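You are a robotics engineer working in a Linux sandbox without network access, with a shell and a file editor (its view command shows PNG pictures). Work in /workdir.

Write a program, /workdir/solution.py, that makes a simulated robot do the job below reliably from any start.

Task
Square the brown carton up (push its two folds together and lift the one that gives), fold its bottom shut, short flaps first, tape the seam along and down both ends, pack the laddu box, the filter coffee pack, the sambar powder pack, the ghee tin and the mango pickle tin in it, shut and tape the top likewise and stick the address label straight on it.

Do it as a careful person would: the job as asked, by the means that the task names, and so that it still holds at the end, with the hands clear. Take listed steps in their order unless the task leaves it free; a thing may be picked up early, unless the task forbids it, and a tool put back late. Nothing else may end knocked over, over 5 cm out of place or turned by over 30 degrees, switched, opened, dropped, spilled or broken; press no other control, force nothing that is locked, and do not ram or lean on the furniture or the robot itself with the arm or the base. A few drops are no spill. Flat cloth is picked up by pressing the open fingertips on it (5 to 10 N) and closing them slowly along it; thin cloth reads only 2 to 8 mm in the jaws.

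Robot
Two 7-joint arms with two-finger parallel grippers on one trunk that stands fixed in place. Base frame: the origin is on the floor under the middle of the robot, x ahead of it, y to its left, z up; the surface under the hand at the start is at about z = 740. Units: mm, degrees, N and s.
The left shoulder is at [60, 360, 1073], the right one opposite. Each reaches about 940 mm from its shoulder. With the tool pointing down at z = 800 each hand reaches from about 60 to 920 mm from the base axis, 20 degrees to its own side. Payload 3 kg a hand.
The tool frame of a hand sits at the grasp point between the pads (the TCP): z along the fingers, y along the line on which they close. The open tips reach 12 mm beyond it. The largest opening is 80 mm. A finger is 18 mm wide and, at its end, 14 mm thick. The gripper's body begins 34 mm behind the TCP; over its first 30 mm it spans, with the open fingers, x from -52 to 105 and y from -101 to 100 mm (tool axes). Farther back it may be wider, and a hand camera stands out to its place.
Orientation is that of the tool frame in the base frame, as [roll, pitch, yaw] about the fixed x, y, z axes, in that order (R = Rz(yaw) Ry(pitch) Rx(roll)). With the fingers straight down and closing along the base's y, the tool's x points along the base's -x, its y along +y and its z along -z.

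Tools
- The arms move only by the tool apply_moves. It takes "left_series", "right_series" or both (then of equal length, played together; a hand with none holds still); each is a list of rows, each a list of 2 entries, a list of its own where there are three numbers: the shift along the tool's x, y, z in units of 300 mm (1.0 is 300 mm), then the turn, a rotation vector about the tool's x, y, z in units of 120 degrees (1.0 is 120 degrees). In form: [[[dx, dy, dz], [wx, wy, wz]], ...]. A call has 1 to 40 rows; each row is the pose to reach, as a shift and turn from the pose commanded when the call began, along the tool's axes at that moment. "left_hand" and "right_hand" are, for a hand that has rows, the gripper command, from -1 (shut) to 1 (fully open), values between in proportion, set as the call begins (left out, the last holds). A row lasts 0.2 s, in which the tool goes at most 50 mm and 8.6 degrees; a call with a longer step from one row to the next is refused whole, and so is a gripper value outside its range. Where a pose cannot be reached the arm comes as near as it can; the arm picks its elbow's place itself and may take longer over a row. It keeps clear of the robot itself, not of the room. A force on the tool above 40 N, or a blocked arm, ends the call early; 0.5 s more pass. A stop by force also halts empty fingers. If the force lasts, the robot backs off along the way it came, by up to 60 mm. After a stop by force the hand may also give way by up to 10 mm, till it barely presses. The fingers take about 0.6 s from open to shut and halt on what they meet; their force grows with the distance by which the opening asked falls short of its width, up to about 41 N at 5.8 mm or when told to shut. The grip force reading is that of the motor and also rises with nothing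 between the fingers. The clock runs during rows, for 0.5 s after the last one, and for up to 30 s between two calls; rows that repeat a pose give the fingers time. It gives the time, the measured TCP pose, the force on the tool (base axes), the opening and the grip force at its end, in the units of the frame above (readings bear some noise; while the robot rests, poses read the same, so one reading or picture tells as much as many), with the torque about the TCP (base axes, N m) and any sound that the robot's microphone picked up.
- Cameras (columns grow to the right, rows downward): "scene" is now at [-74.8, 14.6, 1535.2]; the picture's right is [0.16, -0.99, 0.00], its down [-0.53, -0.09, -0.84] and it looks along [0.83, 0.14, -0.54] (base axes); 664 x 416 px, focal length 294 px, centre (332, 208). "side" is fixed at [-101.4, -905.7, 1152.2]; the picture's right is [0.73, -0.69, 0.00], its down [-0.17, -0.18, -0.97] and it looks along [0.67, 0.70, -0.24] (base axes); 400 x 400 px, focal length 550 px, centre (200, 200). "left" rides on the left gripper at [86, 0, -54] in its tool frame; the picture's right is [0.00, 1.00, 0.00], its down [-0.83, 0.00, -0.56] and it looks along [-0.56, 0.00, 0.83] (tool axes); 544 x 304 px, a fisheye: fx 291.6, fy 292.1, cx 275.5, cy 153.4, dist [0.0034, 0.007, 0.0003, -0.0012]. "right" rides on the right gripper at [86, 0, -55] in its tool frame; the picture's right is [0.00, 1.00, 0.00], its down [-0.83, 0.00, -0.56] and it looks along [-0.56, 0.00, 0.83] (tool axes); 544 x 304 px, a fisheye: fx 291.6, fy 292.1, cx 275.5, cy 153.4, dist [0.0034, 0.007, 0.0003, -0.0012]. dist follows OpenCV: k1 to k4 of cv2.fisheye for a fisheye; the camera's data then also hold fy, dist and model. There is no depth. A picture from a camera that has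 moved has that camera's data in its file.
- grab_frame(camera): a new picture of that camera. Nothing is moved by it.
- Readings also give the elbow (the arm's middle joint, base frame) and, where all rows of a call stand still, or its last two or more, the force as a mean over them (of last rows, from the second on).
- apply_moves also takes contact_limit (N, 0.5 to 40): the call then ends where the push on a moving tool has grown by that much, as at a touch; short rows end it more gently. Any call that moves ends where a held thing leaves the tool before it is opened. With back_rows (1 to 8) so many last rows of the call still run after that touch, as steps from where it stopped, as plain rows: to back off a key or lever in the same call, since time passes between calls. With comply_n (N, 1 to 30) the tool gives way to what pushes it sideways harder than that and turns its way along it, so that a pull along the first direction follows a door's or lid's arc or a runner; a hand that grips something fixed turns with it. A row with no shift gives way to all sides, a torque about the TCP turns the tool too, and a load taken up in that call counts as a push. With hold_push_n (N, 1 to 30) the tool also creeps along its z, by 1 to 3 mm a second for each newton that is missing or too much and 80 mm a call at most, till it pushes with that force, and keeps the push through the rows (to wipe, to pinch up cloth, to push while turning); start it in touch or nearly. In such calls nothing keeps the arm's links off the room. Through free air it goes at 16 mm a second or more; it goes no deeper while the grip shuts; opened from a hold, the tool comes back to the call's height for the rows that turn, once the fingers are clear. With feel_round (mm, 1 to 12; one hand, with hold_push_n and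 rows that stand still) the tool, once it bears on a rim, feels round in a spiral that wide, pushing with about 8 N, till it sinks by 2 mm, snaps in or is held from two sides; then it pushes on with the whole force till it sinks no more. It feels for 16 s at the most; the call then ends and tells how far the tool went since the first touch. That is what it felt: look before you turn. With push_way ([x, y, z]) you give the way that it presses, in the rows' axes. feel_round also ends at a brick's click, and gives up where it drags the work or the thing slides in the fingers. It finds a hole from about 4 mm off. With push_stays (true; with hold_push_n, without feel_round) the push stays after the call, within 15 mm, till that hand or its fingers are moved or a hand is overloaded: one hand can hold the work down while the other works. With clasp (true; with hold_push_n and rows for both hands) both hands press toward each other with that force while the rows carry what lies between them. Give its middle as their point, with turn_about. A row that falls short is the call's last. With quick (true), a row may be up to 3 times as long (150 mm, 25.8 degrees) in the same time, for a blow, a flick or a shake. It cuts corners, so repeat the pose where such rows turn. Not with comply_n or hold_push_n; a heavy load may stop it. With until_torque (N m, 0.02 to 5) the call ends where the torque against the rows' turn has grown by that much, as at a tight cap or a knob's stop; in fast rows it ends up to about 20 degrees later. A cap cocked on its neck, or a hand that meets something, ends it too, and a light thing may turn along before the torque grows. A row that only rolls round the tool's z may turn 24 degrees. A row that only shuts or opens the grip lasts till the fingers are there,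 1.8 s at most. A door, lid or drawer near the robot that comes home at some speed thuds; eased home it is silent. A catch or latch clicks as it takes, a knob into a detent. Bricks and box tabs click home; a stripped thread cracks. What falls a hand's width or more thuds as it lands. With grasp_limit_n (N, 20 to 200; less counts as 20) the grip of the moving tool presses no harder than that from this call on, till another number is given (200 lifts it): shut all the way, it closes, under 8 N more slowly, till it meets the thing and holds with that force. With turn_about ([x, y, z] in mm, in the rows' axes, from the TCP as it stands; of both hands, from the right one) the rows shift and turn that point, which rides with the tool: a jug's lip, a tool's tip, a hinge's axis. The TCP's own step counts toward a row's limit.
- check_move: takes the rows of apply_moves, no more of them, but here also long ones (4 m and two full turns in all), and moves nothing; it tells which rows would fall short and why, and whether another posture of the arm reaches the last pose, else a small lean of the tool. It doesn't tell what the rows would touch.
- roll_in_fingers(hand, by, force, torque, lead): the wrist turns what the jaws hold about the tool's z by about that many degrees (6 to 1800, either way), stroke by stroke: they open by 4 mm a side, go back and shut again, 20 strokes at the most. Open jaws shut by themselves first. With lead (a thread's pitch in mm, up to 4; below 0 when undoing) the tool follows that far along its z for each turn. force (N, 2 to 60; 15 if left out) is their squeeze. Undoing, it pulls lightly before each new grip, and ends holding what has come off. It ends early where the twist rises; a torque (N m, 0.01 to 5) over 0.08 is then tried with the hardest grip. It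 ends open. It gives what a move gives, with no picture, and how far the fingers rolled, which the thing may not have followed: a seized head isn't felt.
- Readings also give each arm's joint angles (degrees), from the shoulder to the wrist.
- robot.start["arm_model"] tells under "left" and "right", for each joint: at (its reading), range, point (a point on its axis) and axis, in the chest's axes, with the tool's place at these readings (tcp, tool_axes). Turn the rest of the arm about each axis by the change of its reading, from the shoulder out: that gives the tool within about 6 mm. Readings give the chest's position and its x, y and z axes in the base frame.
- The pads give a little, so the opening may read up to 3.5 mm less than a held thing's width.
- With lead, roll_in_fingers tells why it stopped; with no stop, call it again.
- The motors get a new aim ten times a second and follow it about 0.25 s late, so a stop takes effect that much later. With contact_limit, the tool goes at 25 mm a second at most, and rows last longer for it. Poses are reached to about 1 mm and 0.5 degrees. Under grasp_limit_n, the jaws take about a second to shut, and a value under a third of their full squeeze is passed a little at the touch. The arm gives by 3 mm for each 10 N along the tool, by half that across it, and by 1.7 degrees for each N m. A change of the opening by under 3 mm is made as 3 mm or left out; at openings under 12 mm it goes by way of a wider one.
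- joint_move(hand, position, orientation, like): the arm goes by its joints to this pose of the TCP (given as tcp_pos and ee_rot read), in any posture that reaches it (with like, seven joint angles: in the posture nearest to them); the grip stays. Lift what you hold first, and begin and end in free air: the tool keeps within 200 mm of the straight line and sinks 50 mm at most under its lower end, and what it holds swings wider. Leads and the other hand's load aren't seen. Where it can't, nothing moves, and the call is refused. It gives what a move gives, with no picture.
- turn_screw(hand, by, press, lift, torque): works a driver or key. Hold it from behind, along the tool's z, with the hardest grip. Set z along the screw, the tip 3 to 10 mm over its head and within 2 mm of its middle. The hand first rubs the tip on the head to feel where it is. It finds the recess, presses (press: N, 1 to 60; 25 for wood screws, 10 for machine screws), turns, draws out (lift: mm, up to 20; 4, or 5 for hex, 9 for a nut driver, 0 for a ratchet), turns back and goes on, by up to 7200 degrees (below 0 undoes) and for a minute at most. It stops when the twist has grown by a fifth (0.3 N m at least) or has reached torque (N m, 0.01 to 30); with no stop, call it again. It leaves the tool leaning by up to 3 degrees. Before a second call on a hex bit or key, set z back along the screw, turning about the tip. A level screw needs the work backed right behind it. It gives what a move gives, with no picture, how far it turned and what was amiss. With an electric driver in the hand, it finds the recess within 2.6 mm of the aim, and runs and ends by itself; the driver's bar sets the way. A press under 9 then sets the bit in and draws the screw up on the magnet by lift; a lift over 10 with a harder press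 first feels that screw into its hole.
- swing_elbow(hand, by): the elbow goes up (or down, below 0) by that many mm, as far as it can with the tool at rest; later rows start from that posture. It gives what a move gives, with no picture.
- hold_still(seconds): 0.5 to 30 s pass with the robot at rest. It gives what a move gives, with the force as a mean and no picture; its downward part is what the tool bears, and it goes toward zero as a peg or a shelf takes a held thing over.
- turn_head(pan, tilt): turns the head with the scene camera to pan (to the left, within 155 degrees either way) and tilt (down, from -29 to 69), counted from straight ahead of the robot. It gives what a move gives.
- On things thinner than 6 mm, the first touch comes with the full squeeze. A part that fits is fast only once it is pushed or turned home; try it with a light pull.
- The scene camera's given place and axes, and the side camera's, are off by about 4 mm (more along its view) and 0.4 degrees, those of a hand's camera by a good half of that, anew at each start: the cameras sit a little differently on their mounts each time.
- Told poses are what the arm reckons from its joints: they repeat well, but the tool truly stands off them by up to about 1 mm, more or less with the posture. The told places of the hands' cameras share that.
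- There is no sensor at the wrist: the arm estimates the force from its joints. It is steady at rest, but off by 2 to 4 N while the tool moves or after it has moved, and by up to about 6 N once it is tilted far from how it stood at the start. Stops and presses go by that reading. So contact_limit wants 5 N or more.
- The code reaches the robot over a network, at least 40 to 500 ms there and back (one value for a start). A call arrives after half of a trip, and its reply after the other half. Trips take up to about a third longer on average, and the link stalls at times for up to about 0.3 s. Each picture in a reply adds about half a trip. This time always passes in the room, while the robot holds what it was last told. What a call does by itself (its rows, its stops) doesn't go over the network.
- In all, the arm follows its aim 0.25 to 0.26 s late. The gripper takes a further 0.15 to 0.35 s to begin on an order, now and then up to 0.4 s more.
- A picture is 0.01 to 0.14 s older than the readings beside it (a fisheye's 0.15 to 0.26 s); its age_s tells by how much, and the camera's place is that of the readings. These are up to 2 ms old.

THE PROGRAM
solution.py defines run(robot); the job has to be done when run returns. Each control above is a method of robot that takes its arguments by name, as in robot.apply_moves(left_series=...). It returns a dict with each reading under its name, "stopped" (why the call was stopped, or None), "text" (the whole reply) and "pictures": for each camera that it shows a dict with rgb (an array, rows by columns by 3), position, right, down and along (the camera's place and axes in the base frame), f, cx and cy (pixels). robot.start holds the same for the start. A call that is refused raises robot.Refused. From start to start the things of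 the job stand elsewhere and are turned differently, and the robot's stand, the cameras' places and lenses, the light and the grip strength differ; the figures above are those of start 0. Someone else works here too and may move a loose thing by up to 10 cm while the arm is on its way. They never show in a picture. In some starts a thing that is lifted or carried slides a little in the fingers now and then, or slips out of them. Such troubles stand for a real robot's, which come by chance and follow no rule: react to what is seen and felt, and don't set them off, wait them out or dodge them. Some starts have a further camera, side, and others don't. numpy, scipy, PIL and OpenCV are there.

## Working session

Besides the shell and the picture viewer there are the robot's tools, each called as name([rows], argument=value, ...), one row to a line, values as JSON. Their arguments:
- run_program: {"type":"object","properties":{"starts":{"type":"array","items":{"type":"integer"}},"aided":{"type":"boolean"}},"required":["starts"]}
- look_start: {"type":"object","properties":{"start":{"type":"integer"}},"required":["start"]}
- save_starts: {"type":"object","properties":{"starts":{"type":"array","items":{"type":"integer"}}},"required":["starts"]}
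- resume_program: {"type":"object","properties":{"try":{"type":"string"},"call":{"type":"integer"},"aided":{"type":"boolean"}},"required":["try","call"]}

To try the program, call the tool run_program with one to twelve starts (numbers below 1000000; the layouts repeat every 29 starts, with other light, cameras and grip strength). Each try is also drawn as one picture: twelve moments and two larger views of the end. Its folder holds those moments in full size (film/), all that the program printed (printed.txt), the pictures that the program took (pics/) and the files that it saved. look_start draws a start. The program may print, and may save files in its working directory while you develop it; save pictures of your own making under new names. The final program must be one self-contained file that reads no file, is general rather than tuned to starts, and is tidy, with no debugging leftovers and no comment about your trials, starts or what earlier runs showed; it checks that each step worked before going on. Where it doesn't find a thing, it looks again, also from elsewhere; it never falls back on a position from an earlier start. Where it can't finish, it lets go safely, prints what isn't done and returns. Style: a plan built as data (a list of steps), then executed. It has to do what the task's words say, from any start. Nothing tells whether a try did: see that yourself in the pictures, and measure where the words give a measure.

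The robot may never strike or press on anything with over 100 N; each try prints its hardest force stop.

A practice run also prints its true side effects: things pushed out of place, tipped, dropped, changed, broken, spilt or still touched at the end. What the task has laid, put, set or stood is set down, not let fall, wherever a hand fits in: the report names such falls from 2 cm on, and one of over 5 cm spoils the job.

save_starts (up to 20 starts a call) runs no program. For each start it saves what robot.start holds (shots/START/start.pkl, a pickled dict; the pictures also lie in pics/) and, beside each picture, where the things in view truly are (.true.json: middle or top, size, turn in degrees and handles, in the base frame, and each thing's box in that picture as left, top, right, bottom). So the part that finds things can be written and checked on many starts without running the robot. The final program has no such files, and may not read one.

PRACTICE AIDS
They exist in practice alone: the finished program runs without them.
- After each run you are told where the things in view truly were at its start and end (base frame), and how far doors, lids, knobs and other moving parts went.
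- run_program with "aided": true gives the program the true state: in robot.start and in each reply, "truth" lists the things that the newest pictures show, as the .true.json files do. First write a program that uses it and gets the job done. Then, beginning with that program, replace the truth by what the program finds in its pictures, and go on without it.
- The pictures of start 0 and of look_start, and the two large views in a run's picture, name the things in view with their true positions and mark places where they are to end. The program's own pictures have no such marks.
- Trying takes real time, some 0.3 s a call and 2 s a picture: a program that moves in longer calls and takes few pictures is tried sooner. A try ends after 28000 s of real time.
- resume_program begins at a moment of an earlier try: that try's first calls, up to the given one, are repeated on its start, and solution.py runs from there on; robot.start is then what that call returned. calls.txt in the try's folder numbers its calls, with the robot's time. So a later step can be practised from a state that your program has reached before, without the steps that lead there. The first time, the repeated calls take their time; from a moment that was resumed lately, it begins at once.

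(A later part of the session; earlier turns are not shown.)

```bash
cd /workdir; cat src/c_things.py src/d_body.py
```

```text
# -------------------------------------------------------------------- things
# A carton's frame has x across it, away from the robot, and y along its seam.

HALF_WIDTH, HALF_LENGTH, FLAP = 77, 112, 75
UPRIGHT_RIM, UPTURNED_RIM = 103.0, 176.5
FEEDER_HEIGHT = 75


class Good(NamedTuple):
    """A thing to pack, its place in the carton, and how the hand leans and slants to get it there."""
    name: str
    size: tuple
    colour: Colour
    place: tuple
    lean: float
    slant: float
    lift: float

    @property
    def round(self):
        return self.size[0] == self.size[1]

    @property
    def shape(self):
        length, width, height = self.size
        solid = (drum(0, 0, width / 2, (0, height)) if self.round
                 else block((-length / 2, length / 2), (-width / 2, width / 2), (0, height)))
        return Shape(lambda: [(self.colour, solid)], length / 2 + 20, height, 0.6, symmetry=15 if self.round else 180)


GOODS = (
    Good("laddu box", (110, 55, 35), Colour((-32, -7), 0.15, 0.8), (6, -43, 0), 20, 20, 6),
    Good("filter coffee pack", (90, 50, 36), Colour((115, 170), 0.09, 0.8), (6, 38, 0), 20, -16, 8),
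    Good("sambar powder pack", (85, 50, 30), Colour((7, 26), 0.2, 0.8), (6, 38, 36), 17, -12, 2),
    Good("ghee tin", (54, 54, 40), Colour((35, 58), 0.2, 1.0), (-24, -43, 35), 5, 8, 2),
    Good("mango pickle tin", (54, 54, 40), Colour((-8, 9), 0.15, 1.0), (34, -43, 35), 25, 10, 4),
)


def flat_parts():
    return [(CARD, block((-125.5, 125.5), (-185, 185), (0, 9)))]


def tube_parts(skew):
    """The squared carton on its side, its top skew mm to the left of its bottom."""
    return [(CARD, np.vstack([block((-125.5, 125.5), (-113, 113), (0,)),
                              block((-125.5, 125.5), (skew - 113, skew + 113), (156,))]))]


def carton_parts(rim, near=None, far=None, right=None, left=None):
    """The standing carton, shut or with its upper flaps leaning outward by these angles."""
    if near is None:
        return [(CARD, block((-79, 79), (-114, 114), (0, rim + 2)))]
    solids = [block((-79, 79), (-114, 114), (0, rim))] * (rim == UPRIGHT_RIM)
    for side, long, short in ((-1, near, right), (1, far, left)):
        solids += [vec(side * HALF_WIDTH, 0, 0) + block((-2, 2), (-112, 112), (0, rim)),
                   vec(0, side * HALF_LENGTH, 0) + block((-77, 77), (-2, 2), (0, rim - 4)),
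                   vec(side * HALF_WIDTH, 0, rim) + block((-2, 2), (-110, 110), (0, FLAP)) @ rot(Y, side * long).T,
                   vec(0, side * HALF_LENGTH, rim - 4) + block((-73, 73), (-2, 2), (0, FLAP)) @ rot(X, -side * short).T]
    return [(CARD, solid) for solid in solids]


def gun_parts():
    """The tape gun on its side: handle, roll and hub, about the place where it is gripped."""
    return [(RED, block((-117.5, 12), (-12, 12), (12, 46))),
            (ROLL, drum(71, 26, 55.5, (5.5, 52.5))),
            (RED, drum(71, 26, 36, (52,)))]


def flipped_gun_parts():
    """The tape gun on its other side: its grey plate hides all but the handle and a segment of the roll."""
    roll = drum(69, -26, 55.5, (50,))
    return [(RED, block((-117.5, -9), (-12, 12), (10, 34))), (ROLL, roll[roll[:, 1] < -39])]


def gun_on_edge(pitch):
    """The tape gun standing on its roll, its nose pitch degrees below level."""
    turn = rot(Y, pitch) @ rot(X, -90)
    stance = Pose(vec(71, 0, 55.5) - turn @ vec(71, 26, 29), turn)
    parts = gun_parts()[:2] + [(ROLL, np.vstack([drum(178, -33, 13, (5, 53)), drum(71, 26, 13, (5, 53))]))]
    return Shape(lambda: [(colour, stance.at(solid)) for colour, solid in parts], 150, 40, 0.5, symmetry=360)


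def label_shape(height):
    return Shape(lambda: [(PAPER, block((-57, 57), (-38, 38), (height,)))], 70, height, 0.4)


FLAT = Shape(flat_parts, 230, 9, 0.68)
TUBE = Shape(tube_parts, 200, 156, 0.7, joints=(0,))
UPTURNED_OPEN = Shape(lambda: carton_parts(UPTURNED_RIM, 0, 0, 0, 0), 220, UPTURNED_RIM + FLAP, 0.55)
UPTURNED_HALF_SHUT = Shape(lambda: carton_parts(UPTURNED_RIM, 0, 0, -90, -90), 220, UPTURNED_RIM, 0.5)
UPTURNED_SHUT = Shape(lambda: carton_parts(UPTURNED_RIM), 200, UPTURNED_RIM, 0.6)
UPRIGHT_OPEN = Shape(lambda: carton_parts(UPRIGHT_RIM, 0, 0, 0, 0), 200, UPRIGHT_RIM + FLAP, 0.55)
UPRIGHT_SPREAD = Shape(lambda *flaps: carton_parts(UPRIGHT_RIM, *flaps), 220, UPRIGHT_RIM + 40, 0.45, (50,) * 4)
UPRIGHT_SHUT = Shape(lambda: carton_parts(UPRIGHT_RIM), 180, UPRIGHT_RIM, 0.6)
TAPE_GUN = Shape(gun_parts, 150, 40, 0.76, symmetry=360)
FLIPPED_GUN = Shape(flipped_gun_parts, 150, 40, 0.6, symmetry=360)
GUN_ON_BUTT, GUN_ON_NOSE = gun_on_edge(-21.3), gun_on_edge(41)
LABEL = label_shape(FEEDER_HEIGHT)
STUCK_LABEL = label_shape(UPRIGHT_RIM + 2)

# --------------------------------------------------------------------- robot

HOME = {"left": Pose(vec(600, 130, 1150), DOWN), "right": Pose(vec(600, -340, 1150), DOWN)}
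ASIDE = Pose(vec(600, 480, 1150), DOWN)
HOME_JOINTS = {"left": [20, 4, 3, 101, 0, 74, 23], "right": [2, -4, 0, 111, 0, 72, 2]}
SHOULDER = {"left": vec(60, 360, 1073), "right": vec(60, -360, 1073)}
CAMERA_PLACE = vec(86, 0, -54.5)
HAND_SOLIDS = [block((-33, 33), (-106, 106), (-30, -110)), block((-56, 104), (-22, 22), (-30, -90)),
               drum(0, 0, 52, (-100, -200))]
HAND_OUTLINE = np.vstack([block((-33, 33), np.linspace(-106, 106, 9), (-34,)), block((-56, 70, 104), (-22, 22), (-34,))])


class Body:
    """The robot, moved along poses that are given in the base frame."""

    def __init__(self, robot):
        self.robot = robot
        self.reply = robot.start
        self.aim = {hand: self.pose(hand) for hand in HANDS}
        self.grey = {}

    def pose(self, hand):
        turn = Rotation.from_euler("xyz", self.reply[hand + "_ee_rot"], degrees=True)
        return Pose(vec(*self.reply[hand + "_tcp_pos"]), turn.as_matrix())

    def force(self, hand):
        return vec(*self.reply[hand + "_force"])

    def width(self, hand):
        return self.reply[hand + "_grip_width"]

    def heard(self, sound):
        return any(line.startswith("heard") and sound in line for line in self.reply["text"].splitlines())

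    def move(self, left=None, right=None, jaws=None, mm=40, deg=8, hold=0, **options):
        """Take each hand through its pose or list of poses, by at most mm and deg a row.

        jaws is the opening of the hands that move, or one for each by name.
        Tells whether a contact_limit was met; any other stop is trouble.
        """
        ways = {hand: [self.aim[hand]] + (way if isinstance(way, list) else [way])
                for hand, way in zip(HANDS, (left, right)) if way is not None}
        legs = max(len(way) for way in ways.values())
        ways = {hand: way + way[-1:] * (legs - len(way)) for hand, way in ways.items()}
        rows = []
        for leg in range(1, legs):
            gaps = np.array([way[leg - 1].gap(way[leg]) for way in ways.values()])
            count = max(1, int(np.ceil((gaps / (mm, deg)).max() - 1e-6)))
            rows += [{hand: way[leg - 1].towards(way[leg], (i + 1) / count) for hand, way in ways.items()}
                     for i in range(count)]
        rows += rows[-1:] * hold
        if jaws is not None:
            openings = jaws if isinstance(jaws, dict) else dict.fromkeys(ways, jaws)
            options.update({hand + "_hand": float(opening) / 40 - 1 for hand, opening in openings.items()})
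        for first in range(0, len(rows), 40):
            if self.play(rows[first:first + 40], options):
                return True
        return False

    def play(self, rows, options):
        series = {}
        for hand in rows[0]:
            origin = self.aim[hand]
            series[hand + "_series"] = [[(origin.local(row[hand].p) / 300).tolist(),
                                         (turn_between(origin.R, row[hand].R) / 120).tolist()] for row in rows]
        self.reply = self.robot.apply_moves(**series, **options)
        self.aim.update(rows[-1])
        stopped = self.reply["stopped"]
        short = [hand for hand in rows[0] if max(np.divide(self.aim[hand].gap(self.pose(hand)), (25, 12))) > 1]
        if stopped or short:
            self.aim = {hand: self.pose(hand) for hand in HANDS}
        if stopped and "contact_limit" not in options:
            raise Trouble(f"the arm stopped: {stopped}")
        if short and not stopped:
            raise Trouble(f"the {short[0]} hand fell short of its pose")
        return bool(stopped)

    def move_both(self, frame, pairs, **options):
        """Take both hands through pairs of poses that are given in a frame."""
        return self.move(*([frame @ pair[i] for pair in pairs] for i in (0, 1)), **options)

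    def grip(self, hand, opening, hold=3, **options):
        self.move(**{hand: self.aim[hand]}, jaws=opening, hold=hold, **options)

    def drag(self, hand, pose, *shifts):
        """Press the fingertips on the thing that they just touch at this pose, slide it by level shifts and rise."""
        self.move(**{hand: pose.moved(z=4)}, mm=10)
        with suppress(Trouble):
            self.move(**{hand: [pose] * 5 + [pose.moved(*shift) for shift in shifts]}, mm=10,
                      hold_push_n=12, push_way=(-pose.R[2]).tolist())
        self.aim[hand] = self.pose(hand)
        self.move(**{hand: [self.aim[hand].moved(z=40), aloft(hand, self.aim[hand])]}, mm=25)
        self.take_stock(hand)

    def take_stock(self, hand):
        """With the hand in free air: a stop or a hard push may have shifted the pose that the robot counts from."""
        if max(np.divide(self.aim[hand].gap(self.pose(hand)), (3, 1.2))) > 1:
            self.aim[hand] = self.pose(hand)

    def go_home(self, *hands):
        """Bring raised hands to their rest and their usual posture, first the one that reaches farther across."""
        for hand in sorted(hands or HANDS, key=lambda hand: (self.aim[hand].p - HOME[hand].p)[1] / SHOULDER[hand][1]):
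            euler = Rotation.from_matrix(HOME[hand].R).as_euler("xyz", degrees=True)
            self.reply = self.robot.joint_move(hand=hand, position=HOME[hand].p.tolist(),
                                               orientation=euler.tolist(), like=HOME_JOINTS[hand])
            self.aim[hand] = HOME[hand]
            if self.reply["stopped"]:
                self.aim[hand] = self.pose(hand)
                raise Trouble(f"the arm stopped: {self.reply['stopped']}")

    def picture(self, camera, hidden=()):
        """A new picture in which both hands and these solids are masked out."""
        data = self.robot.grab_frame(camera=camera)["pictures"][camera]
        hidden = list(hidden)
        for hand in HANDS:
            half = self.width(hand) / 2
            finger = np.vstack([block((-13, 13), (half - 3, half + 18), (-9, 15)),
                                block((-15, 15), (half + 3, half + 32), (-34,))])
            solids = [finger, finger * (1, -1, 1)] + HAND_SOLIDS * (hand != camera)
            hidden += [self.pose(hand).at(solid) for solid in solids]
        picture = Picture(data, hidden, self.grey.get(camera))
        self.grey[camera] = picture.grey
        return picture


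def reach_of(hand, frame):
    """How far a place is from a hand's shoulder, and in which direction."""
    x, y, _ = frame.p - SHOULDER[hand]
    return np.hypot(x, y), np.degrees(np.arctan2(y, x))


def overreach(hand, pose):
    """How far a pose lies beyond the arm's easy reach; the wrist is 207 mm behind the TCP and 88 mm off its axis."""
    x, y, z = pose.local(SHOULDER[hand])
    return max(0, np.hypot(np.hypot(x, y) - 88, z + 207) - 702)


def drawn_in(hand, pose):
    """The pose, moved level toward the shoulder as far as the arm needs."""
    inward = rot(Z, reach_of(hand, pose)[1]) @ -X
    for _ in range(4):
        pose = pose.moved(*overreach(hand, pose) * inward)
    return pose


def leaning_out(hand, pose):
    """The pose with the fingers pointed away from the shoulder as far as the arm needs."""
    hinge = rot(Z, reach_of(hand, pose)[1]) @ -Y
    return min((Pose(pose.p, rot(hinge, lean) @ pose.R) for lean in range(0, 51, 5)), key=lambda pose: overreach(hand, pose))


def aloft(hand, pose):
    return drawn_in(hand, pose.level(970))


def viewing(target, distance, heading=0, slant=24, bank=0):
    """The pose from which a hand's camera sees the target, slant degrees off the vertical."""
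    turn = rot(Z, heading) @ rot(X, bank) @ rot(Y, 30 - slant)
    eye = target + turn @ vec(-sin(30), 0, cos(30)) * distance
    return Pose(eye - turn @ DOWN @ CAMERA_PLACE, turn @ DOWN)


def touching(turn, finger, point, normal):
    """The pose in which the fingertip, at finger along the tool's y, touches a plane at a point."""
    depth = np.abs(turn.T @ normal) @ (9, 7, 7)
    return Pose(point + normal * depth - turn @ vec(0, finger, 5), turn)


def turn_camera_far(body, hand):
    """Roll the hand the way that its wrist allows."""
    if body.aim[hand].R[0, 0] < 0:
        side = 1 if hand == "left" else -1
        body.move(**{hand: Pose(HOME[hand].p + vec(30, 40 * side, -100), rot(Z, -90 * side) @ DOWN)})


def drag_nearer(body, hand, top, distance):
    """Slide a thing toward the shoulder by a point on its top."""
    outward = rot(Z, reach_of(hand, Pose(top, DOWN))[1])
    pressing = touching(leaning_out(hand, Pose(top, outward @ CAMERA_FAR)).R, 0, top, Z)
    turn_camera_far(body, hand)
    body.move(**{hand: [aloft(hand, pressing), drawn_in(hand, pressing.moved(z=40))]}, jaws=20)
    body.drag(hand, pressing, outward @ X * -distance)
```

```bash
cd /workdir; cat src/e_looking.py src/f_carton.py
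```

```text
# ------------------------------------------------------------------- looking

FLAT_SPOT = spot(672, -160, -10)
BOTTOM_SPOT = spot(658, -182, -4)
WORK_SPOT = spot(660, -190, -14)
TOP_SPOT = spot(668, -135, -2)
LOOKOUTS = (HOME, {hand: pose.moved(-70, -130, 30) for hand, pose in HOME.items()},
            {hand: pose.moved(70, 110, 0) for hand, pose in HOME.items()})


class Held(NamedTuple):
    """A thing in a hand, its width in the jaws, and the hand's pose that puts it back."""
    name: str
    width: float
    origin: Pose


class Job:
    """The robot and what is known of the work."""

    def __init__(self, robot):
        self.body = Body(robot)
        self.places = {}  # where each thing was last seen
        self.shapes = {}  # and how it looked
        self.holding = {}  # what each hand holds
        self.dropped = {}  # what has slipped out, and where it had been taken from
        self.missed = set()  # the things that the jaws did not get round
        self.taped = set()  # the heights of the taped seams

    def pictures(self, cameras, sought):
        """New pictures in which to look for things. The gun's hub looks like a tin, so it is masked out."""
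        gun = self.places.get("tape gun")
        hidden = [] if gun is None or "tape gun" in sought else [gun.at(solid) for _, solid in gun_parts()]
        return [self.body.picture(camera, hidden) for camera in cameras]


def search_table(job, sought):
    """Find things from above, going on to further lookouts; sought lists by name the shapes that each may show."""
    body, missing = job.body, set(sought)
    body.go_home()
    for lookout in LOOKOUTS:
        body.move(**lookout, jaws=80)
        pictures = job.pictures(HANDS + ("scene",) * (lookout is LOOKOUTS[-1]), sought)
        for name in sorted(missing):
            sightings = [(found, shape) for picture in pictures for shape in sought[name]
                         if (found := recognise([picture], shape))]
            if sightings:
                found, shape = max(sightings, key=lambda pair: pair[0].match * pair[0].seen)
                job.places[name], job.shapes[name] = found.frame, shape
                missing.remove(name)
        if not missing:
            return
    raise Trouble("cannot find the " + " or the ".join(missing))


def sight(job, name, shape, views):
    """Look at a thing from views(its frame), a pose for each hand by name, following it if it has moved."""
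    body = job.body
    for _ in range(4):
        expected = job.places[name]
        poses = {hand: drawn_in(hand, pose) for hand, pose in views(expected).items()}
        body.move(**poses)
        for hand in poses:
            body.take_stock(hand)
        found = recognise(job.pictures(poses, [name]), shape, expected)
        if found is None:
            break
        job.places[name], job.shapes[name] = found.frame, shape
        if np.linalg.norm(found.frame.p - expected.p) < 30:
            return found
    raise Lost(name, shape)


def sight_carton(job, shape, hands=HANDS):
    def views(frame):
        top = frame.at(vec(0, 0, shape.height))
        distance = {FLAT: 380, TUBE: 330}.get(shape, 290)
        bank = 20 * (len(hands) - 1)
        return {hand: viewing(top + 60 * side * Y, distance, 0, 24, -bank * side)
                for hand, side in zip(HANDS, (1, -1)) if hand in hands}

    return sight(job, "carton", shape, views)


def survey(job):
    search_table(job, {"tape gun": [TAPE_GUN]})
    search_table(job, {"carton": [FLAT], "address label": [LABEL], **{good.name: [good.shape] for good in GOODS}})

# ------------------------------------------------ squaring and turning over


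def slide_flat_carton(job):
    """Press on the flat carton and slide it to where both hands reach its folds well."""
    body = job.body

    def press(frame, *heights, **options):
        body.move(**{hand: [frame @ pose.moved(z=z) for z in heights] for hand, pose in pressing.items()}, **options)

    for _ in range(4):
        frame = sight_carton(job, FLAT).frame
        distance, angle = frame.gap(FLAT_SPOT)
        if distance < 10 and angle < 3:
            return
        pressing = {"left": Pose(vec(-35, 155, 19), axes(-Z, Y)), "right": Pose(vec(-35, -120, 19), axes(-Z, -Y))}
        if reach_of("left", frame @ pressing["left"])[0] > 785:
            pressing = {"right": pressing["right"].moved(y=120)}
            body.move(left=ASIDE)
        press(frame, 130, 14, jaws=50)
        press(frame, 0, mm=2.5)
        press(FLAT_SPOT, 0, mm=8, deg=2)
        press(FLAT_SPOT, 150)
        job.places["carton"] = FLAT_SPOT
    raise Trouble("the flat carton does not slide into place")


def at_folds(opening, squeeze, swing=None):
    """Fingertips at the flat carton's two folds as its lower crease opens and its long wall swings up."""
    diagonal = np.hypot(220 + 150 * cos(opening), 150 * sin(opening))
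    if swing is None:
        level = np.degrees(np.arcsin(150 * sin(opening) / diagonal))
        swing = level + (opening - level) * max(0, 1 - opening / 40)
    other = opening - swing
    drift = np.clip((opening - 20) / 70, 0, 1)
    crease = vec(-21 * drift, -35 - 110 * drift, 14)
    tips = (crease + vec(0, 220 * cos(swing) - squeeze, 220 * sin(swing)),
            crease + vec(0, squeeze - 150 * cos(other), 150 * sin(other)))
    tilts = np.clip(other - 36, 0, 50), np.clip(swing - 30, 0, 50) * (opening > 50)
    turns = [rot(X, -side * tilt) @ axes(-Z, side * Y) for side, tilt in zip((1, -1), tilts)]
    return [Pose(tip + 9 * turn[:, 0], turn) for tip, turn in zip(tips, turns)]


def raised(pair, height):
    return [pose.moved(z=height) for pose in pair]


def square_up(job):
    """Push the folds together, lift the left one, and bend the creases past square so that they stay."""
    body = job.body
    slide_flat_carton(job)
    frame = job.places["carton"]
    apart = at_folds(0, -12)
    body.move_both(frame, [raised(apart, 130), raised(apart, 25)], jaws=50)
    body.move_both(frame, [apart, at_folds(0, 14)], mm=5)
    body.move_both(frame, [at_folds(*step) for step in ((4, 14), (8, 12), (12, 9), (16, 6), (22, 3))], mm=4)
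    body.move_both(frame, [at_folds(opening, -1) for opening in range(30, 91, 10)], mm=10)

    def bend(*steps, **options):
        body.move_both(frame, [at_folds(opening, -2, swing) for opening, swing in steps], deg=4, **options)

    bend((100, 39), (110, 43), (120, 45), mm=8)
    bend((128, 46), (136, 47), (136, 46), mm=4, contact_limit=15)
    bend((133, 40), (127, 30), (118, 22), (112, 17), mm=8)
    left, right = at_folds(112, -2, 17)
    body.move(left=frame @ left.moved(y=30), mm=3)
    body.move_both(frame, [(left.moved(0, 60, 30), right.moved(0, -40, 20))], mm=10)
    body.move_both(frame, [(left.moved(0, 60, 130), right.moved(0, -40, 160))])
    job.places["carton"] = frame @ spot(-21, -35, 0, 0)
    skew, = sight_carton(job, TUBE).joints
    if abs(skew) > 65:
        raise Trouble("the carton has not stayed square")


def at_end_wall(side, tilt, roll, squeeze):
    """Fingertips at an end wall, the hand tilt degrees below level and rolled about its own axis."""
    reach = HALF_LENGTH + 2 + 12 * cos(tilt) + 9 * sin(tilt) - squeeze
    return Pose(side * reach * Y, rot(X, side * tilt) @ rot(Y, roll) @ axes(-side * Y, -Z))


def shove(job, distance, height=65):
    """Push the carton along its seam, to the left or, below 0, to the right."""
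    body, frame, side = job.body, job.places["carton"], -1 if distance > 0 else 1
    pushing = at_end_wall(side, 45, 0, 0).moved(z=height)
    hand, other = HANDS[::side]
    body.move(**{hand: [frame @ pushing.moved(0, 45 * side, 150), frame @ pushing.moved(y=25 * side)],
                 other: HOME[other].moved(y=-120 * side)}, jaws=60)
    body.move(**{hand: frame @ pushing.moved(y=distance)}, mm=8)
    body.move(**{hand: [frame @ pushing.moved(y=distance + 25 * side), frame @ pushing.moved(0, distance + 45 * side, 200)]})
    job.places["carton"] = frame @ spot(0, distance, 0, 0)


def turn_over(job, hold, landing, angle, tilt, opening, left_ahead=0):
    """Clasp the carton at the frame hold, roll it by the angle, and set it down with that frame at landing.

    With the left hand rolled 90 degrees ahead, its fingers lie one above the other and keep a tube square.
    """
    body, squeeze = job.body, 10

    def carry(*steps, **options):
        body.move(*[[frame @ at_end_wall(side, slope, roll + left_ahead * (side > 0), push)
                     for frame, slope, roll, push in steps] for side in (1, -1)], **options)

    carry((hold.moved(z=190), 50, 0, -50), (hold.moved(z=70), tilt, 0, -25), (hold, tilt, 0, -14), jaws=opening, mm=25)
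    carry((hold, tilt, 0, squeeze), mm=4)
    aloft = landing.level(TABLE + 208)
    carry((hold.moved(z=25), tilt, 0, squeeze), (aloft, tilt, 0, squeeze), mm=10, deg=3)
    carry(*[(aloft, tilt, roll, squeeze) for roll in range(45, angle + 1, 45)], mm=15)
    carry((landing.moved(z=10), tilt, angle, squeeze), mm=12)
    carry((landing.moved(z=-1), tilt, angle, squeeze), mm=2)
    carry((landing, tilt, angle, -15), mm=5)
    carry((landing.moved(z=50), 15, angle, -45), (landing.level(1100), 50, angle - 90, -90))
    body.go_home()


def stand_bottom_up(job):
    found = sight_carton(job, TUBE)
    aside = WORK_SPOT.p[1] - 22 - found.frame.p[1] - found.joints[0] / 2
    if abs(aside) > 22:
        shove(job, aside)
        found = sight_carton(job, TUBE)
    skew, = found.joints
    height = np.sqrt(150 ** 2 - skew ** 2) - 23
    hold = found.frame @ spot(-21, 0.8 * skew, 0, height)
    turn_over(job, hold, BOTTOM_SPOT @ spot(height - 79, 0, 0, 125.5 + 21), 90, 2, {"left": 26, "right": 42}, left_ahead=90)
    job.places["carton"] = BOTTOM_SPOT
    try:
        sight_carton(job, UPTURNED_OPEN)
    except Lost:
        raise Trouble("the carton does not stand bottom up") from None


def turn_upright(job):
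    hold = sight_carton(job, UPTURNED_SHUT).frame @ spot(0, 0, 0, UPTURNED_RIM + 2 - 75)
    turn_over(job, hold, WORK_SPOT @ spot(0, 0, 0, 75), 180, 7, 40)
    job.places["carton"] = WORK_SPOT
```

```bash
cd /workdir; cat src/g_flaps.py src/h_tape.py
```

```text
# --------------------------------------------------------------------- flaps
# These poses are given in the frame of the carton's rim. Side 1 is left, or far.


def on_short_flap(side, folded, out, turn, finger, gap=0):
    """A fingertip on the outer face of a short flap, out mm from its crease."""
    along, normal = vec(0, -side * sin(folded), cos(folded)), vec(0, side * cos(folded), sin(folded))
    return touching(turn, finger, vec(0, side * 110, -4) + out * along + (4 + gap) * normal, normal)


def folding_short(folded, out, gap=0, beside=0):
    """Both hands on the short flaps, the left one nearer and the right one farther by beside."""
    return [on_short_flap(side, folded, out, rot(X, -side * 30) @ DOWN, -side * 47, gap).moved(x=-side * beside)
            for side in (1, -1)]


def pinching_long(side, folded, back=0):
    """The right hand at the end of a long flap, with the flap between its jaws; it stays level at a spread flap."""
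    out = np.interp(folded, (-55, -10, 20), (40, 58, 64))
    return Pose(vec(side * 75, -104 - back, -1) + rot(Y, -side * folded) @ vec(side * 2, 0, out),
                rot(Y, -side * max(folded, -10)) @ axes(Y, Z))


def holding_down(x, y, height, tilt=60):
    """The left hand's fingertips across the top, height above the shut flaps."""
    return touching(rot(X, tilt) @ axes(-Y, -Z), 0, vec(x, y, 4 + height), Z)


ON_BOTH_SHORT_FLAPS = Pose(vec(-42, 0, 11), DOWN)


def fold_upright_short_flaps(body, rim):
    """Overbend both short flaps, so that the left hand can press both; tells where the light carton has slid to."""
    start = folding_short(0, 44, 15)
    body.move_both(rim, [raised(start, 110), start], jaws=80, mm=25)
    body.move_both(rim, [folding_short(folded, 44 - folded / 15) for folded in range(0, 91, 15)], mm=8)
    body.move_both(rim, [folding_short(folded, 38) for folded in (105, 120, 135, 145)], mm=4)
    body.move_both(rim, [folding_short(folded, 38) for folded in (125, 105, 90, 70, 50)], mm=10)
    left, right = raised(folding_short(40, 45), 70)
    body.move_both(rim, [(left, right), (left.moved(z=20), right.moved(0, -120, 20))])
    body.move(left=[rim @ ON_BOTH_SHORT_FLAPS.moved(z=110), rim @ ON_BOTH_SHORT_FLAPS.moved(z=50)], mm=25)
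    body.move(left=rim @ ON_BOTH_SHORT_FLAPS, mm=5)
    body.move(right=viewing(rim.at(-HALF_LENGTH * Y), 240, rim.yaw - 90, -16))
    found = fit([body.picture("right")], UPTURNED_HALF_SHUT, rim.level(TABLE))
    note('half', rim.local(found.frame.p), found.frame.yaw - rim.yaw, found.match, found.seen)
    if found.match < UPTURNED_HALF_SHUT.least_match:
        raise Trouble("the short flaps are not folded")
    return rim @ spot(0, rim.local(found.frame.p)[1], 0, 0)


def fold_spread_short_flaps(body, rim):
    """Fold both short flaps; the right hand keeps its flap down until the left hand presses both."""
    start = folding_short(-65, 88, 8)
    body.move_both(rim, [raised(start, 110), start], jaws=80, mm=25)
    arc = ((-60, 72, 12), (-45, 62, 8), (-20, 58, 3), (0, 58), (15, 58), (30, 58), (45, 58),
           (60, 56, 0, 14), (75, 54, 0, 28), (90, 52, 0, 42))
    body.move_both(rim, [folding_short(*step) for step in arc], mm=8)
    body.move_both(rim, [folding_short(100, 50, 0, 42), folding_short(108, 48, 0, 42)], mm=4)
    keeping = folding_short(96, 45, 0, 42)[1]
    rising = [folding_short(folded, 52, 0, 42)[0] for folded in (90, 70, 50, 35)]
    rising.append(on_short_flap(1, 30, 60, DOWN, 47, 10).moved(x=-42))
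    body.move(left=[rim @ pose for pose in rising], right=rim @ keeping, mm=10)
    pressing = [on_short_flap(1, folded, 60, DOWN, 47).moved(x=-42) for folded in (35, 50, 65, 80)]
    body.move(left=[rim @ pose for pose in pressing + [ON_BOTH_SHORT_FLAPS]], mm=8)
    body.move(right=[rim @ keeping.moved(0, -20, 25), rim @ keeping.moved(0, -90, 90)])
    return rim


def fold_long_flap(body, rim, side, rest):
    """Pinch a long flap's end, reaching farther if the jaws miss it, and fold it; tells where the rim then is."""
    upright = -min(rest, 10)
    body.move(right=rim @ pinching_long(side, -rest, 50), jaws=70)
    body.move(right=[rim @ pinching_long(side, folded) for folded in np.linspace(-rest, upright, 3)], mm=10)
    for _ in range(3):
        body.grip("right", 0)
        if body.width("right") > 1.5:
            body.move(right=[rim @ pinching_long(side, folded) for folded in np.linspace(upright, 72, 14)], deg=7)
            return rim
        body.grip("right", 70)
        rim = rim @ spot(0, 14, 0, 0)
        body.move(right=rim @ pinching_long(side, upright), mm=10)
    raise Trouble("the flap is not in the jaws")


def release_long_flap(body, rim, side):
    body.grip("right", 10)
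    body.move(right=rim @ pinching_long(side, 71, 30), mm=10)


def fold_shut(job, shape, height, fold_short_flaps):
    """Fold the short flaps, then the long ones; the left hand stays on them."""
    body = job.body
    found = sight_carton(job, shape)
    near, far = found.joints[:2] or (0, 0)
    rim = fold_short_flaps(body, found.frame.moved(z=height))
    rim = fold_long_flap(body, rim, 1, far)
    body.move(left=[rim @ ON_BOTH_SHORT_FLAPS.moved(z=70), rim @ holding_down(40, 130, 80),
                    rim @ holding_down(77, 92, 50, 30)], mm=20)
    body.move(left=rim @ holding_down(77, 92, 10, 30), mm=6)
    release_long_flap(body, rim, 1)
    body.move(left=rim @ holding_down(77, 92, -3, 30), right=rim @ pinching_long(1, 20, 35))
    rim = fold_long_flap(body, rim, -1, near)
    body.move(left=[rim @ holding_down(77, 92, 60, 30), rim @ holding_down(10, 50, 65)], mm=15)
    body.move(left=rim @ holding_down(10, 50, 13), mm=4)
    release_long_flap(body, rim, -1)
    body.move(left=[rim @ holding_down(5, 50, 0), rim @ holding_down(0, 48, -13)], mm=3)
    body.move(right=[rim @ Pose(vec(0, -170, 100), rot(X, -10) @ axes(Y, Z)),
                     rim @ Pose(vec(0, -270, 150), rot(X, -50) @ rot(Y, 120) @ axes(Y, -Z)), HOME["right"]])


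def hold_flaps_again(body, rim):
    """Press both folded long flaps down once more."""
    body.move(left=[rim @ holding_down(0, 90, 170), rim @ holding_down(0, 50, 75)], right=HOME["right"], jaws=80)
    body.move(left=[rim @ holding_down(0, 50, 5), rim @ holding_down(0, 48, -13)], mm=4)


def spreading_short(spread, out, gap=0):
    pair = []
    for side in (1, -1):
        along, normal = vec(0, side * sin(spread), cos(spread)), vec(0, -side * cos(spread), sin(spread))
        point = vec(0, side * HALF_LENGTH, -4) + out * along + (2 + gap) * normal
        pair.append(touching(rot(X, -side * 15) @ DOWN, -side * 47, point, normal))
    return pair


def spreading_long(spread, out, gap=0):
    pair = []
    for side in (-1, 1):
        along, normal = vec(side * sin(spread), 0, cos(spread)), vec(-side * cos(spread), 0, sin(spread))
        turn = rot(X, side * 20) @ rot(Y, side * 10) @ axes(-Z, side * X)
        point = vec(side * HALF_WIDTH, 0, 0) + out * along + (2 + gap + 7 * abs(turn[:, 1] @ normal)) * normal
        pair.append(touching(turn, 0, point, normal))
    return pair


def spread_flaps(job):
    """Bend the four top flaps outward, two opposite ones at a time, so that a hand fits in."""
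    body = job.body
    rim = sight_carton(job, UPRIGHT_OPEN).frame.moved(z=UPRIGHT_RIM)

    def bend(pushing, start, opening):
        body.move_both(rim, [raised(start, 80)], jaws=opening, hold=2)
        body.move_both(rim, [start], mm=10)
        body.move_both(rim, [pushing(0, 66)] + [pushing(spread, 58) for spread in range(15, 106, 15)], mm=10)
        body.move_both(rim, [pushing(spread, 58) for spread in (80, 55, 40)] + [raised(pushing(40, 58), 130)], mm=15)

    bend(spreading_short, spreading_short(0, 60, 15), 80)
    start = spreading_long(0, 68, 10)
    body.move(left=rim @ Pose(vec(-60, 150, 170), start[0].R),
              right=[rim @ Pose(vec(60, -200, 170), rot(Z, 90) @ DOWN), rim @ Pose(vec(70, -120, 170), start[1].R)], jaws=0)
    bend(spreading_long, start, 0)
    body.move(left=HOME["left"], right=Pose(vec(720, -330, 1080), rot(Z, 90) @ DOWN), jaws=80)
    body.go_home()
    if min(sight_carton(job, UPRIGHT_SPREAD).joints) < 25:
        raise Trouble("the flaps have sprung back")


def lift_short_flap(body, rim, side, spread):
    """Bend up a short flap that has been pushed so low that only shut fingers fit under it."""
    def under(folded, out, gap=0):
        return rim @ on_short_flap(side, folded, out, rot(X, -side * 52) @ DOWN, 0, gap)

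    hand, start = HANDS[side < 0], under(-spread, 100, 8)
    body.move(**{hand: [start.moved(z=190), start.moved(z=40)]}, jaws=0)
    arc = [under(folded, 62) for folded in np.linspace(-spread, -5, 8)]
    body.move(**{hand: [start, under(-spread, 66, 8)] + arc + [under(-30, 62), under(-60, 100)]}, mm=8)
    body.move(**{hand: [under(-60, 100).moved(z=130), HOME[hand]]})


def draw_carton(job, place):
    """Hook two fingertips behind the left wall and draw the open carton to a place on its left."""
    body = job.body
    body.go_home()
    found = sight_carton(job, UPRIGHT_SPREAD)
    rim, goal = found.frame.moved(z=UPRIGHT_RIM), place.moved(z=UPRIGHT_RIM)
    turn = rot(X, 10) @ rot(Z, 90) @ DOWN
    hooked = touching(turn, 0, vec(0, 110, -12), -Y)
    free = hooked.moved(y=-14)
    body.move(left=HOME["left"].moved(y=120), right=(rim @ free).level(1050), jaws={"right": 70})
    body.move(right=rim @ free.moved(z=40))
    body.move(right=[rim @ free, rim @ hooked, goal @ hooked], mm=8, deg=2)
    body.move(right=[goal @ free, goal @ free.moved(z=130)], mm=20)
    job.places["carton"] = place
    body.move(right=HOME["right"], jaws=80)
    return found.joints


def ready_top(job):
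    """Bring the packed carton to where the arms cross freely over it, with no short flap hanging low."""
    for side, spread in zip((-1, 1), draw_carton(job, TOP_SPOT)[2:]):
        if spread > 66:
            lift_short_flap(job.body, TOP_SPOT.moved(z=UPRIGHT_RIM), side, min(spread, 100))

# ---------------------------------------------------------------------- tape

GUN_LEAN = rot(Y, -18.5)  # the handle then rests against the hand, so that the gun cannot sag
GUN_GRIP = Pose(vec(0, 0, 29), DOWN @ GUN_LEAN)
OFF_THE_ROLL = GUN_GRIP.inverse() @ GUN_GRIP.moved(-12, 0, 5)
AGAINST_THE_ROLL = GUN_GRIP.inverse() @ GUN_GRIP.moved(x=9)
ROLLER = vec(-173, -33, 0)
TAIL = 45
BRACING = rot(Y, 3) @ rot(X, -7) @ rot(Z, -55) @ DOWN
ROLL_TOPS = {TAPE_GUN: (71, 26, 52), FLIPPED_GUN: (69, -26, 56), GUN_ON_BUTT: (71, 0, 111), GUN_ON_NOSE: (71, 0, 111)}
BUTT, HANGING = -97, 282  # where the gun's butt is gripped, and how far its nose then hangs down


def rolling(y, height, pitch):
    """The right hand's pose for the gun's roller at y along the seam, the gun pitch degrees below level."""
    turn = axes(X, vec(0, cos(pitch), sin(pitch)))
    return Pose(vec(0, y, height) - turn @ ROLLER, turn @ GUN_LEAN)


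def roll(body, rim, *steps, **options):
    body.move(right=[rim @ rolling(*step) for step in steps], **options)


def upending(job):
    """Poses that stand the gun on its nose, low over the bare table to the right of the label's feeder."""
    place = spot(720, job.places["address label"].p[1] - 280)
    heading = reach_of("right", place)[1]
    return [Pose(place.p + Z * (20 + 29 * cos(pitch) + 185 * sin(pitch)),
                 rot(Z, heading + 2 * pitch) @ rot(Y, pitch) @ GUN_GRIP.R) for pitch in range(0, 76, 15)]


def sight_gun(job, shape):
    def views(gun):
        return {"right": viewing(gun.at(vec(10, 10, 30)), 290 + 130 * (shape is GUN_ON_NOSE), wrap(gun.yaw, 180))}

    return sight(job, "tape gun", shape, views).frame


def grips_gun_at_roll(body):
    """Whether the handle reaches back under the hand's camera, as it does when gripped next to the roll."""
    share = RED.share(cv2.cvtColor(body.picture("right").rgb[:20], cv2.COLOR_RGB2HSV)).mean()
    note('handle', share)
    return share > 0.2


def take_gun(job):
    """Slide the open jaws along the handle until they push the roll, so that the grip is always the same."""
    body = job.body
    grip = sight_gun(job, TAPE_GUN) @ GUN_GRIP
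    behind = grip @ OFF_THE_ROLL
    body.move(right=[behind.moved(z=115), behind.moved(z=30)], jaws=50)
    if body.move(right=behind, mm=10, contact_limit=10):
        raise Trouble("the hand has landed on the tape gun")
    snug = grip @ AGAINST_THE_ROLL
    body.move(right=[grip.moved(z=5), grip, snug], mm=3)
    body.grip("right", 0, hold=5, grasp_limit_n=200)
    if not 18 < body.width("right") < 26 or not grips_gun_at_roll(body):
        raise Trouble("the tape gun is not gripped next to its roll")
    job.holding["right"] = Held("tape gun", body.width("right"), job.dropped.pop("tape gun", grip))
    body.move(right=snug.moved(z=25), mm=20)


def lay_gun_down(job, place, turn):
    """The gun hangs by its butt: stand its nose on the table, tip it back hub up and slide it to its place."""
    body = job.body
    arc = [place @ Pose(rot(Y, pitch) @ vec(-HANGING, 0, 29), rot(Y, -20 - pitch / 5) @ turn) for pitch in range(90, 29, -10)]
    end = place @ Pose(vec(BUTT, 0, 33), rot(Y, -10) @ turn)
    body.move(right=[arc[0].level(body.aim["right"].p[2]), arc[0].moved(z=20)], mm=20, deg=6)
    body.move(right=arc + [end.moved(z=20), end], mm=10)
    if body.width("right") > 28:  # held across its thicker way, it now stands on its edge
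        end = place @ Pose(vec(BUTT, -15, 70), rot(X, 45) @ rot(Y, -10) @ turn)
        body.move(right=end, deg=5)
    body.grip("right", 62)
    body.move(right=[end.moved(*-60 * end.R[:, 2]), place @ Pose(vec(BUTT, 0, 280), turn)])
    job.places["tape gun"] = place


def hang_gun_back(job, place, hub_behind=False):
    """Lift the gun by its butt, carry it round the carton's front, turn it as it hangs and lay it in its place."""
    body, start = job.body, job.body.aim["right"]
    height = TABLE + HANGING + 50

    def within(reach, frame):
        distance, bearing = reach_of("right", frame)
        return frame.level(height).p - max(0, distance - reach) * rot(Z, bearing) @ X

    heading = min(150, wrap((start @ spot(0, 0, 90, 0)).yaw - 170) + 80)
    upright = rot(Z, heading) @ DOWN
    way = [Pose(within(720, start), start.R).level(max(height, start.p[2]))]
    if job.places["carton"].local(start.p)[1] > -150:
        way += [Pose(vec(490, *way[0].p[1:]), upright), Pose(vec(490, -430, height), upright)]
    body.move(right=way + [Pose(within(660, place), upright)], mm=15, deg=6)
    if hub_behind:  # the wrist does not quite make the half turn
        place = spot(*place.p[:2], min(place.yaw, -15))
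    turn = rot(Z, 180 * hub_behind) @ DOWN
    body.move(right=[Pose(within(660, place), rot(Z, yaw) @ rot(Y, 20) @ turn)
                     for yaw in np.linspace(heading - 180 * hub_behind, place.yaw, 4)])
    lay_gun_down(job, place, turn)


def return_gun(job, clearance=UPTURNED_RIM + FLAP + 30):
    """Carry the gun back over the carton and lay it in its place."""
    body, grip = job.body, job.holding["right"].origin

    def crossing(y):
        pose = job.places["carton"] @ rolling(y, clearance, 85)
        return Pose(pose.p, rot(Z, np.interp(y, (-200, 100), (-35, 0))) @ pose.R)

    way = [pose for pose in upending(job)[::-1] if pose.R[2, 0] < body.aim["right"].R[2, 0] - 0.1]
    if body.aim["right"].R[0, 2] > 0.9:
        body.move(right=crossing(min(230, job.places["carton"].local(body.aim["right"].p)[1])))
        way = [crossing(-200)] + upending(job)[::-1]
    if not grips_gun_at_roll(body):
        job.dropped["tape gun"] = job.holding.pop("right").origin
        hang_gun_back(job, grip @ GUN_GRIP.inverse())
        return
    body.move(right=way + [grip.moved(z=20)])
    body.move(right=grip.moved(z=-3), mm=4, contact_limit=8)
    body.grip("right", 50)
    del job.holding["right"]
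    job.places["tape gun"] = grip @ GUN_GRIP.inverse()
    body.move(right=[grip.moved(z=5), grip @ OFF_THE_ROLL, (grip @ OFF_THE_ROLL).moved(z=250)])


def swing_handle_out(job, gun):
    """Hook the gun's handle with shut fingers and swing it away from the carton."""
    body, floor = job.body, job.places["carton"]
    side = int(np.sign(floor.local(gun.p)[1]))
    inward = -side * np.sign((gun.R[:, 1] @ floor.R[:, 1]))
    start, end = (floor.local(gun.at(vec(x, y * inward, 33))) for x, y in ((-75, 33), (-55, -60)))
    start[1] = side * max(side * start[1], HALF_LENGTH + 35)
    turn = rot(X, -side * 10) @ rot(Z, -side * 90) @ DOWN
    hand, other = HANDS[::side]
    hooked, drawn = floor @ Pose(start, turn), floor @ Pose(end, turn)
    body.move(**{other: HOME[other].moved(y=-200 * side)})
    body.move(**{hand: [hooked.level(1020), hooked.moved(z=40)]}, jaws=0)
    body.move(**{hand: hooked}, mm=10, contact_limit=8)
    body.move(**{hand: drawn.level(body.aim[hand].p[2])}, mm=10)
    body.move(**{hand: drawn.level(1020)})
    body.move(**{hand: HOME[hand]}, jaws=80)


def grip_butt(job):
    """Grip the gun's butt lightly, so that the gun can swing in the fingers; tells whether the hand got there."""
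    body, shape = job.body, job.shapes["tape gun"]
    body.move(left=ASIDE)
    gun = sight_gun(job, shape)
    ends = gun.at(shape.parts()[0][1]).reshape(2, 4, 3).mean(1)
    upright = Pose(ends[0] + 20 * unit(ends[1] - ends[0]), rot(Z, wrap(gun.yaw, 180)) @ DOWN)
    butt = min((upright @ Pose(0 * Z, rot(Y, lean)) for lean in (0, 10, -10, 20, -20)), key=lambda pose: overreach("right", pose))
    if overreach("right", butt):
        drag_nearer(body, "right", gun.at(ROLL_TOPS[shape]), min(130, overreach("right", upright) + 25))
        return False
    if (np.abs(job.places["carton"].local(butt.at(HAND_OUTLINE))) < (85, 120, 220)).all(1).any():
        swing_handle_out(job, gun)
        return False
    body.move(right=[drawn_in("right", butt.level(1040)), butt.moved(z=45)], jaws=62)
    if body.move(right=butt, mm=10, contact_limit=10):
        raise Trouble("the hand does not get to the tape gun's butt")
    body.grip("right", 0, hold=6, grasp_limit_n=20)
    if not 18 < body.width("right") < 38:
        raise Trouble("the tape gun's butt is not in the jaws")
    return True


def fetch_gun(job, carton):
    """Get the gun that has slipped to lie hub up near its place."""
    place = job.dropped["tape gun"] @ GUN_GRIP.inverse()
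    for _ in range(6):
        search_table(job, {"tape gun": list(ROLL_TOPS)})
        gun, shape = job.places["tape gun"], job.shapes["tape gun"]
        x, y, _ = place.local(gun.p)
        if (shape is TAPE_GUN and abs(x) < 90 and -130 < y < 30 and place.gap(gun)[1] < 45
                and not overreach("right", gun @ GUN_GRIP @ AGAINST_THE_ROLL)):
            return
        sight_carton(job, carton)
        if grip_butt(job):
            nose_to_robot = abs(wrap(job.places["tape gun"].yaw)) > 90
            hang_gun_back(job, place, hub_behind=nose_to_robot != (shape is FLIPPED_GUN))
    raise Trouble("the tape gun does not come to lie at its place")


def roll_on_wall(body, rim, side, start, pitch):
    """Set the roller on an end wall and roll a first stretch, pressing harder until tape is heard to run."""
    end = start + 20 * np.sign(-25 - start)
    for depth in range(116, 103, -4):
        roll(body, rim, (side * depth, start, pitch), mm=3)
        roll(body, rim, (side * depth, end, pitch), mm=3)
        if body.heard("rip"):
            return side * depth
        roll(body, rim, (side * 135, end, pitch), (side * 135, start, pitch), mm=10)
    raise Trouble("the tape does not take on the end wall")


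def shows_tape(pictures, points):
    """Whether a strip that differs from the card on both its sides covers these points, given as rows across it."""
    contrasts = []
    for picture in pictures:
        colours, seen = picture.sample(points, cv2.blur(picture.rgb, (3, 3)))
        logs = np.log(colours + 0.01)
        card = (logs[:, 0] + logs[:, 3]) / 2
        contrasts.append(np.linalg.norm(logs[:, 1:3] - card[:, None], axis=2).min(1) * seen.all(1))
    note('tape', (np.max(contrasts, 0) * 100).astype(int))
    return np.sum(np.max(contrasts, 0) < 0.07) <= 1


def bare_stretches(job, shape, height):
    """Look at the seam from above and at each end wall from its side."""
    body = job.body
    found = sight_carton(job, shape)
    rim = found.frame.moved(z=height)
    across = vec(-45, -9, 9, 45)[:, None] * X
    body.move(**{hand: viewing(rim.at(vec(0, 114 * side, -50)), 200, rim.yaw - 90 * side, 56)
                 for hand, side in zip(HANDS, (1, -1))}, jaws=80)
    stretches = {"seam": (found.pictures, block((0,), range(-104, 105, 8), (2,))),
                 **{hand + " end": ([body.picture(hand)], block((0,), (114 * side,), range(-10, -35, -4)))
                    for hand, side in zip(HANDS, (1, -1))}}
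    body.move(**HOME)
    return [name for name, (pictures, line) in stretches.items() if not shows_tape(pictures, rim.at(line[:, None] + across))]


def lay_tape(job, shape, height):
    """While the left hand holds the carton: roll tape up the right end, along the seam and down the left end."""
    body = job.body
    if body.aim["left"].p[2] > TABLE + height + 60:
        hold_flaps_again(body, sight_carton(job, shape).frame.moved(z=height))
    rim = sight_carton(job, shape, ["right"]).frame.moved(z=height)
    take_gun(job)

    body.move(right=upending(job))
    roll(body, rim, (-165, -TAIL, 85), (-140, -TAIL, 85), mm=15, deg=6)
    if not grips_gun_at_roll(body):
        raise Trouble("the tape gun has slid in the fingers")
    wall = roll_on_wall(body, rim, -1, -TAIL, 85)
    roll(body, rim, (wall, 2, 85), (-118, 10, 85), (-112, 14, 85), (-104, 13, 85), (-96, 10, 85), (-60, 9, 85), mm=5)
    body.move(left=rim @ holding_down(0, 50, 20), mm=5)
    body.move(left=[rim @ holding_down(0, 90, 60), rim @ holding_down(0, 300, 100), ASIDE], mm=25)
    roll(body, rim, (-20, 9, 70), (20, 9, 55), (60, 9, 45), (105, 9, 45), mm=6, deg=3)
    roll(body, rim, (112, 12, 45), (134, 12, 35), (134, -8, 16), mm=5, deg=3)

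    brace = Pose(rim.at(vec(0, 64, 6)), BRACING)
    around = [Pose(vec(560, 400, 1230), BRACING), Pose(vec(600, 30, 1200), BRACING), brace.moved(z=90)]
    try:
        body.move(left=around + [brace.moved(z=28)], right=body.aim["right"], jaws=0)
        body.move(left=brace, right=body.aim["right"], mm=4)
        wall = roll_on_wall(body, rim, 1, -8, 16)
        roll(body, rim, (wall, -TAIL, 16), (135, -TAIL, 16), mm=4)
    finally:
        body.move(left=around[::-1])

    roll(body, rim, *[(y, -TAIL, pitch) for y, pitch in ((140, 40), (150, 55), (165, 70), (180, 85), (230, 85))], mm=10)


def tape_seam(job, shape, height, place):
    """Tape the seam unless that is done, see that the gun is back at its place, and check the tape."""
    if "tape gun" in job.dropped:
        fetch_gun(job, shape)
        knocked = sight_carton(job, shape).frame.p[1] - place.p[1]
        if abs(knocked) > 30:
            shove(job, -knocked, 0.65 * height)
            job.body.go_home()
    if height not in job.taped:
        lay_tape(job, shape, height)
        job.taped.add(height)
        return_gun(job, height + 45)
    if "tape gun" in job.dropped:
        take_gun(job)
        return_gun(job)
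    job.body.go_home()
    if bare := bare_stretches(job, shape, height):
        job.taped.remove(height)
        raise Trouble("there is no tape on the " + " or the ".join(bare))
```

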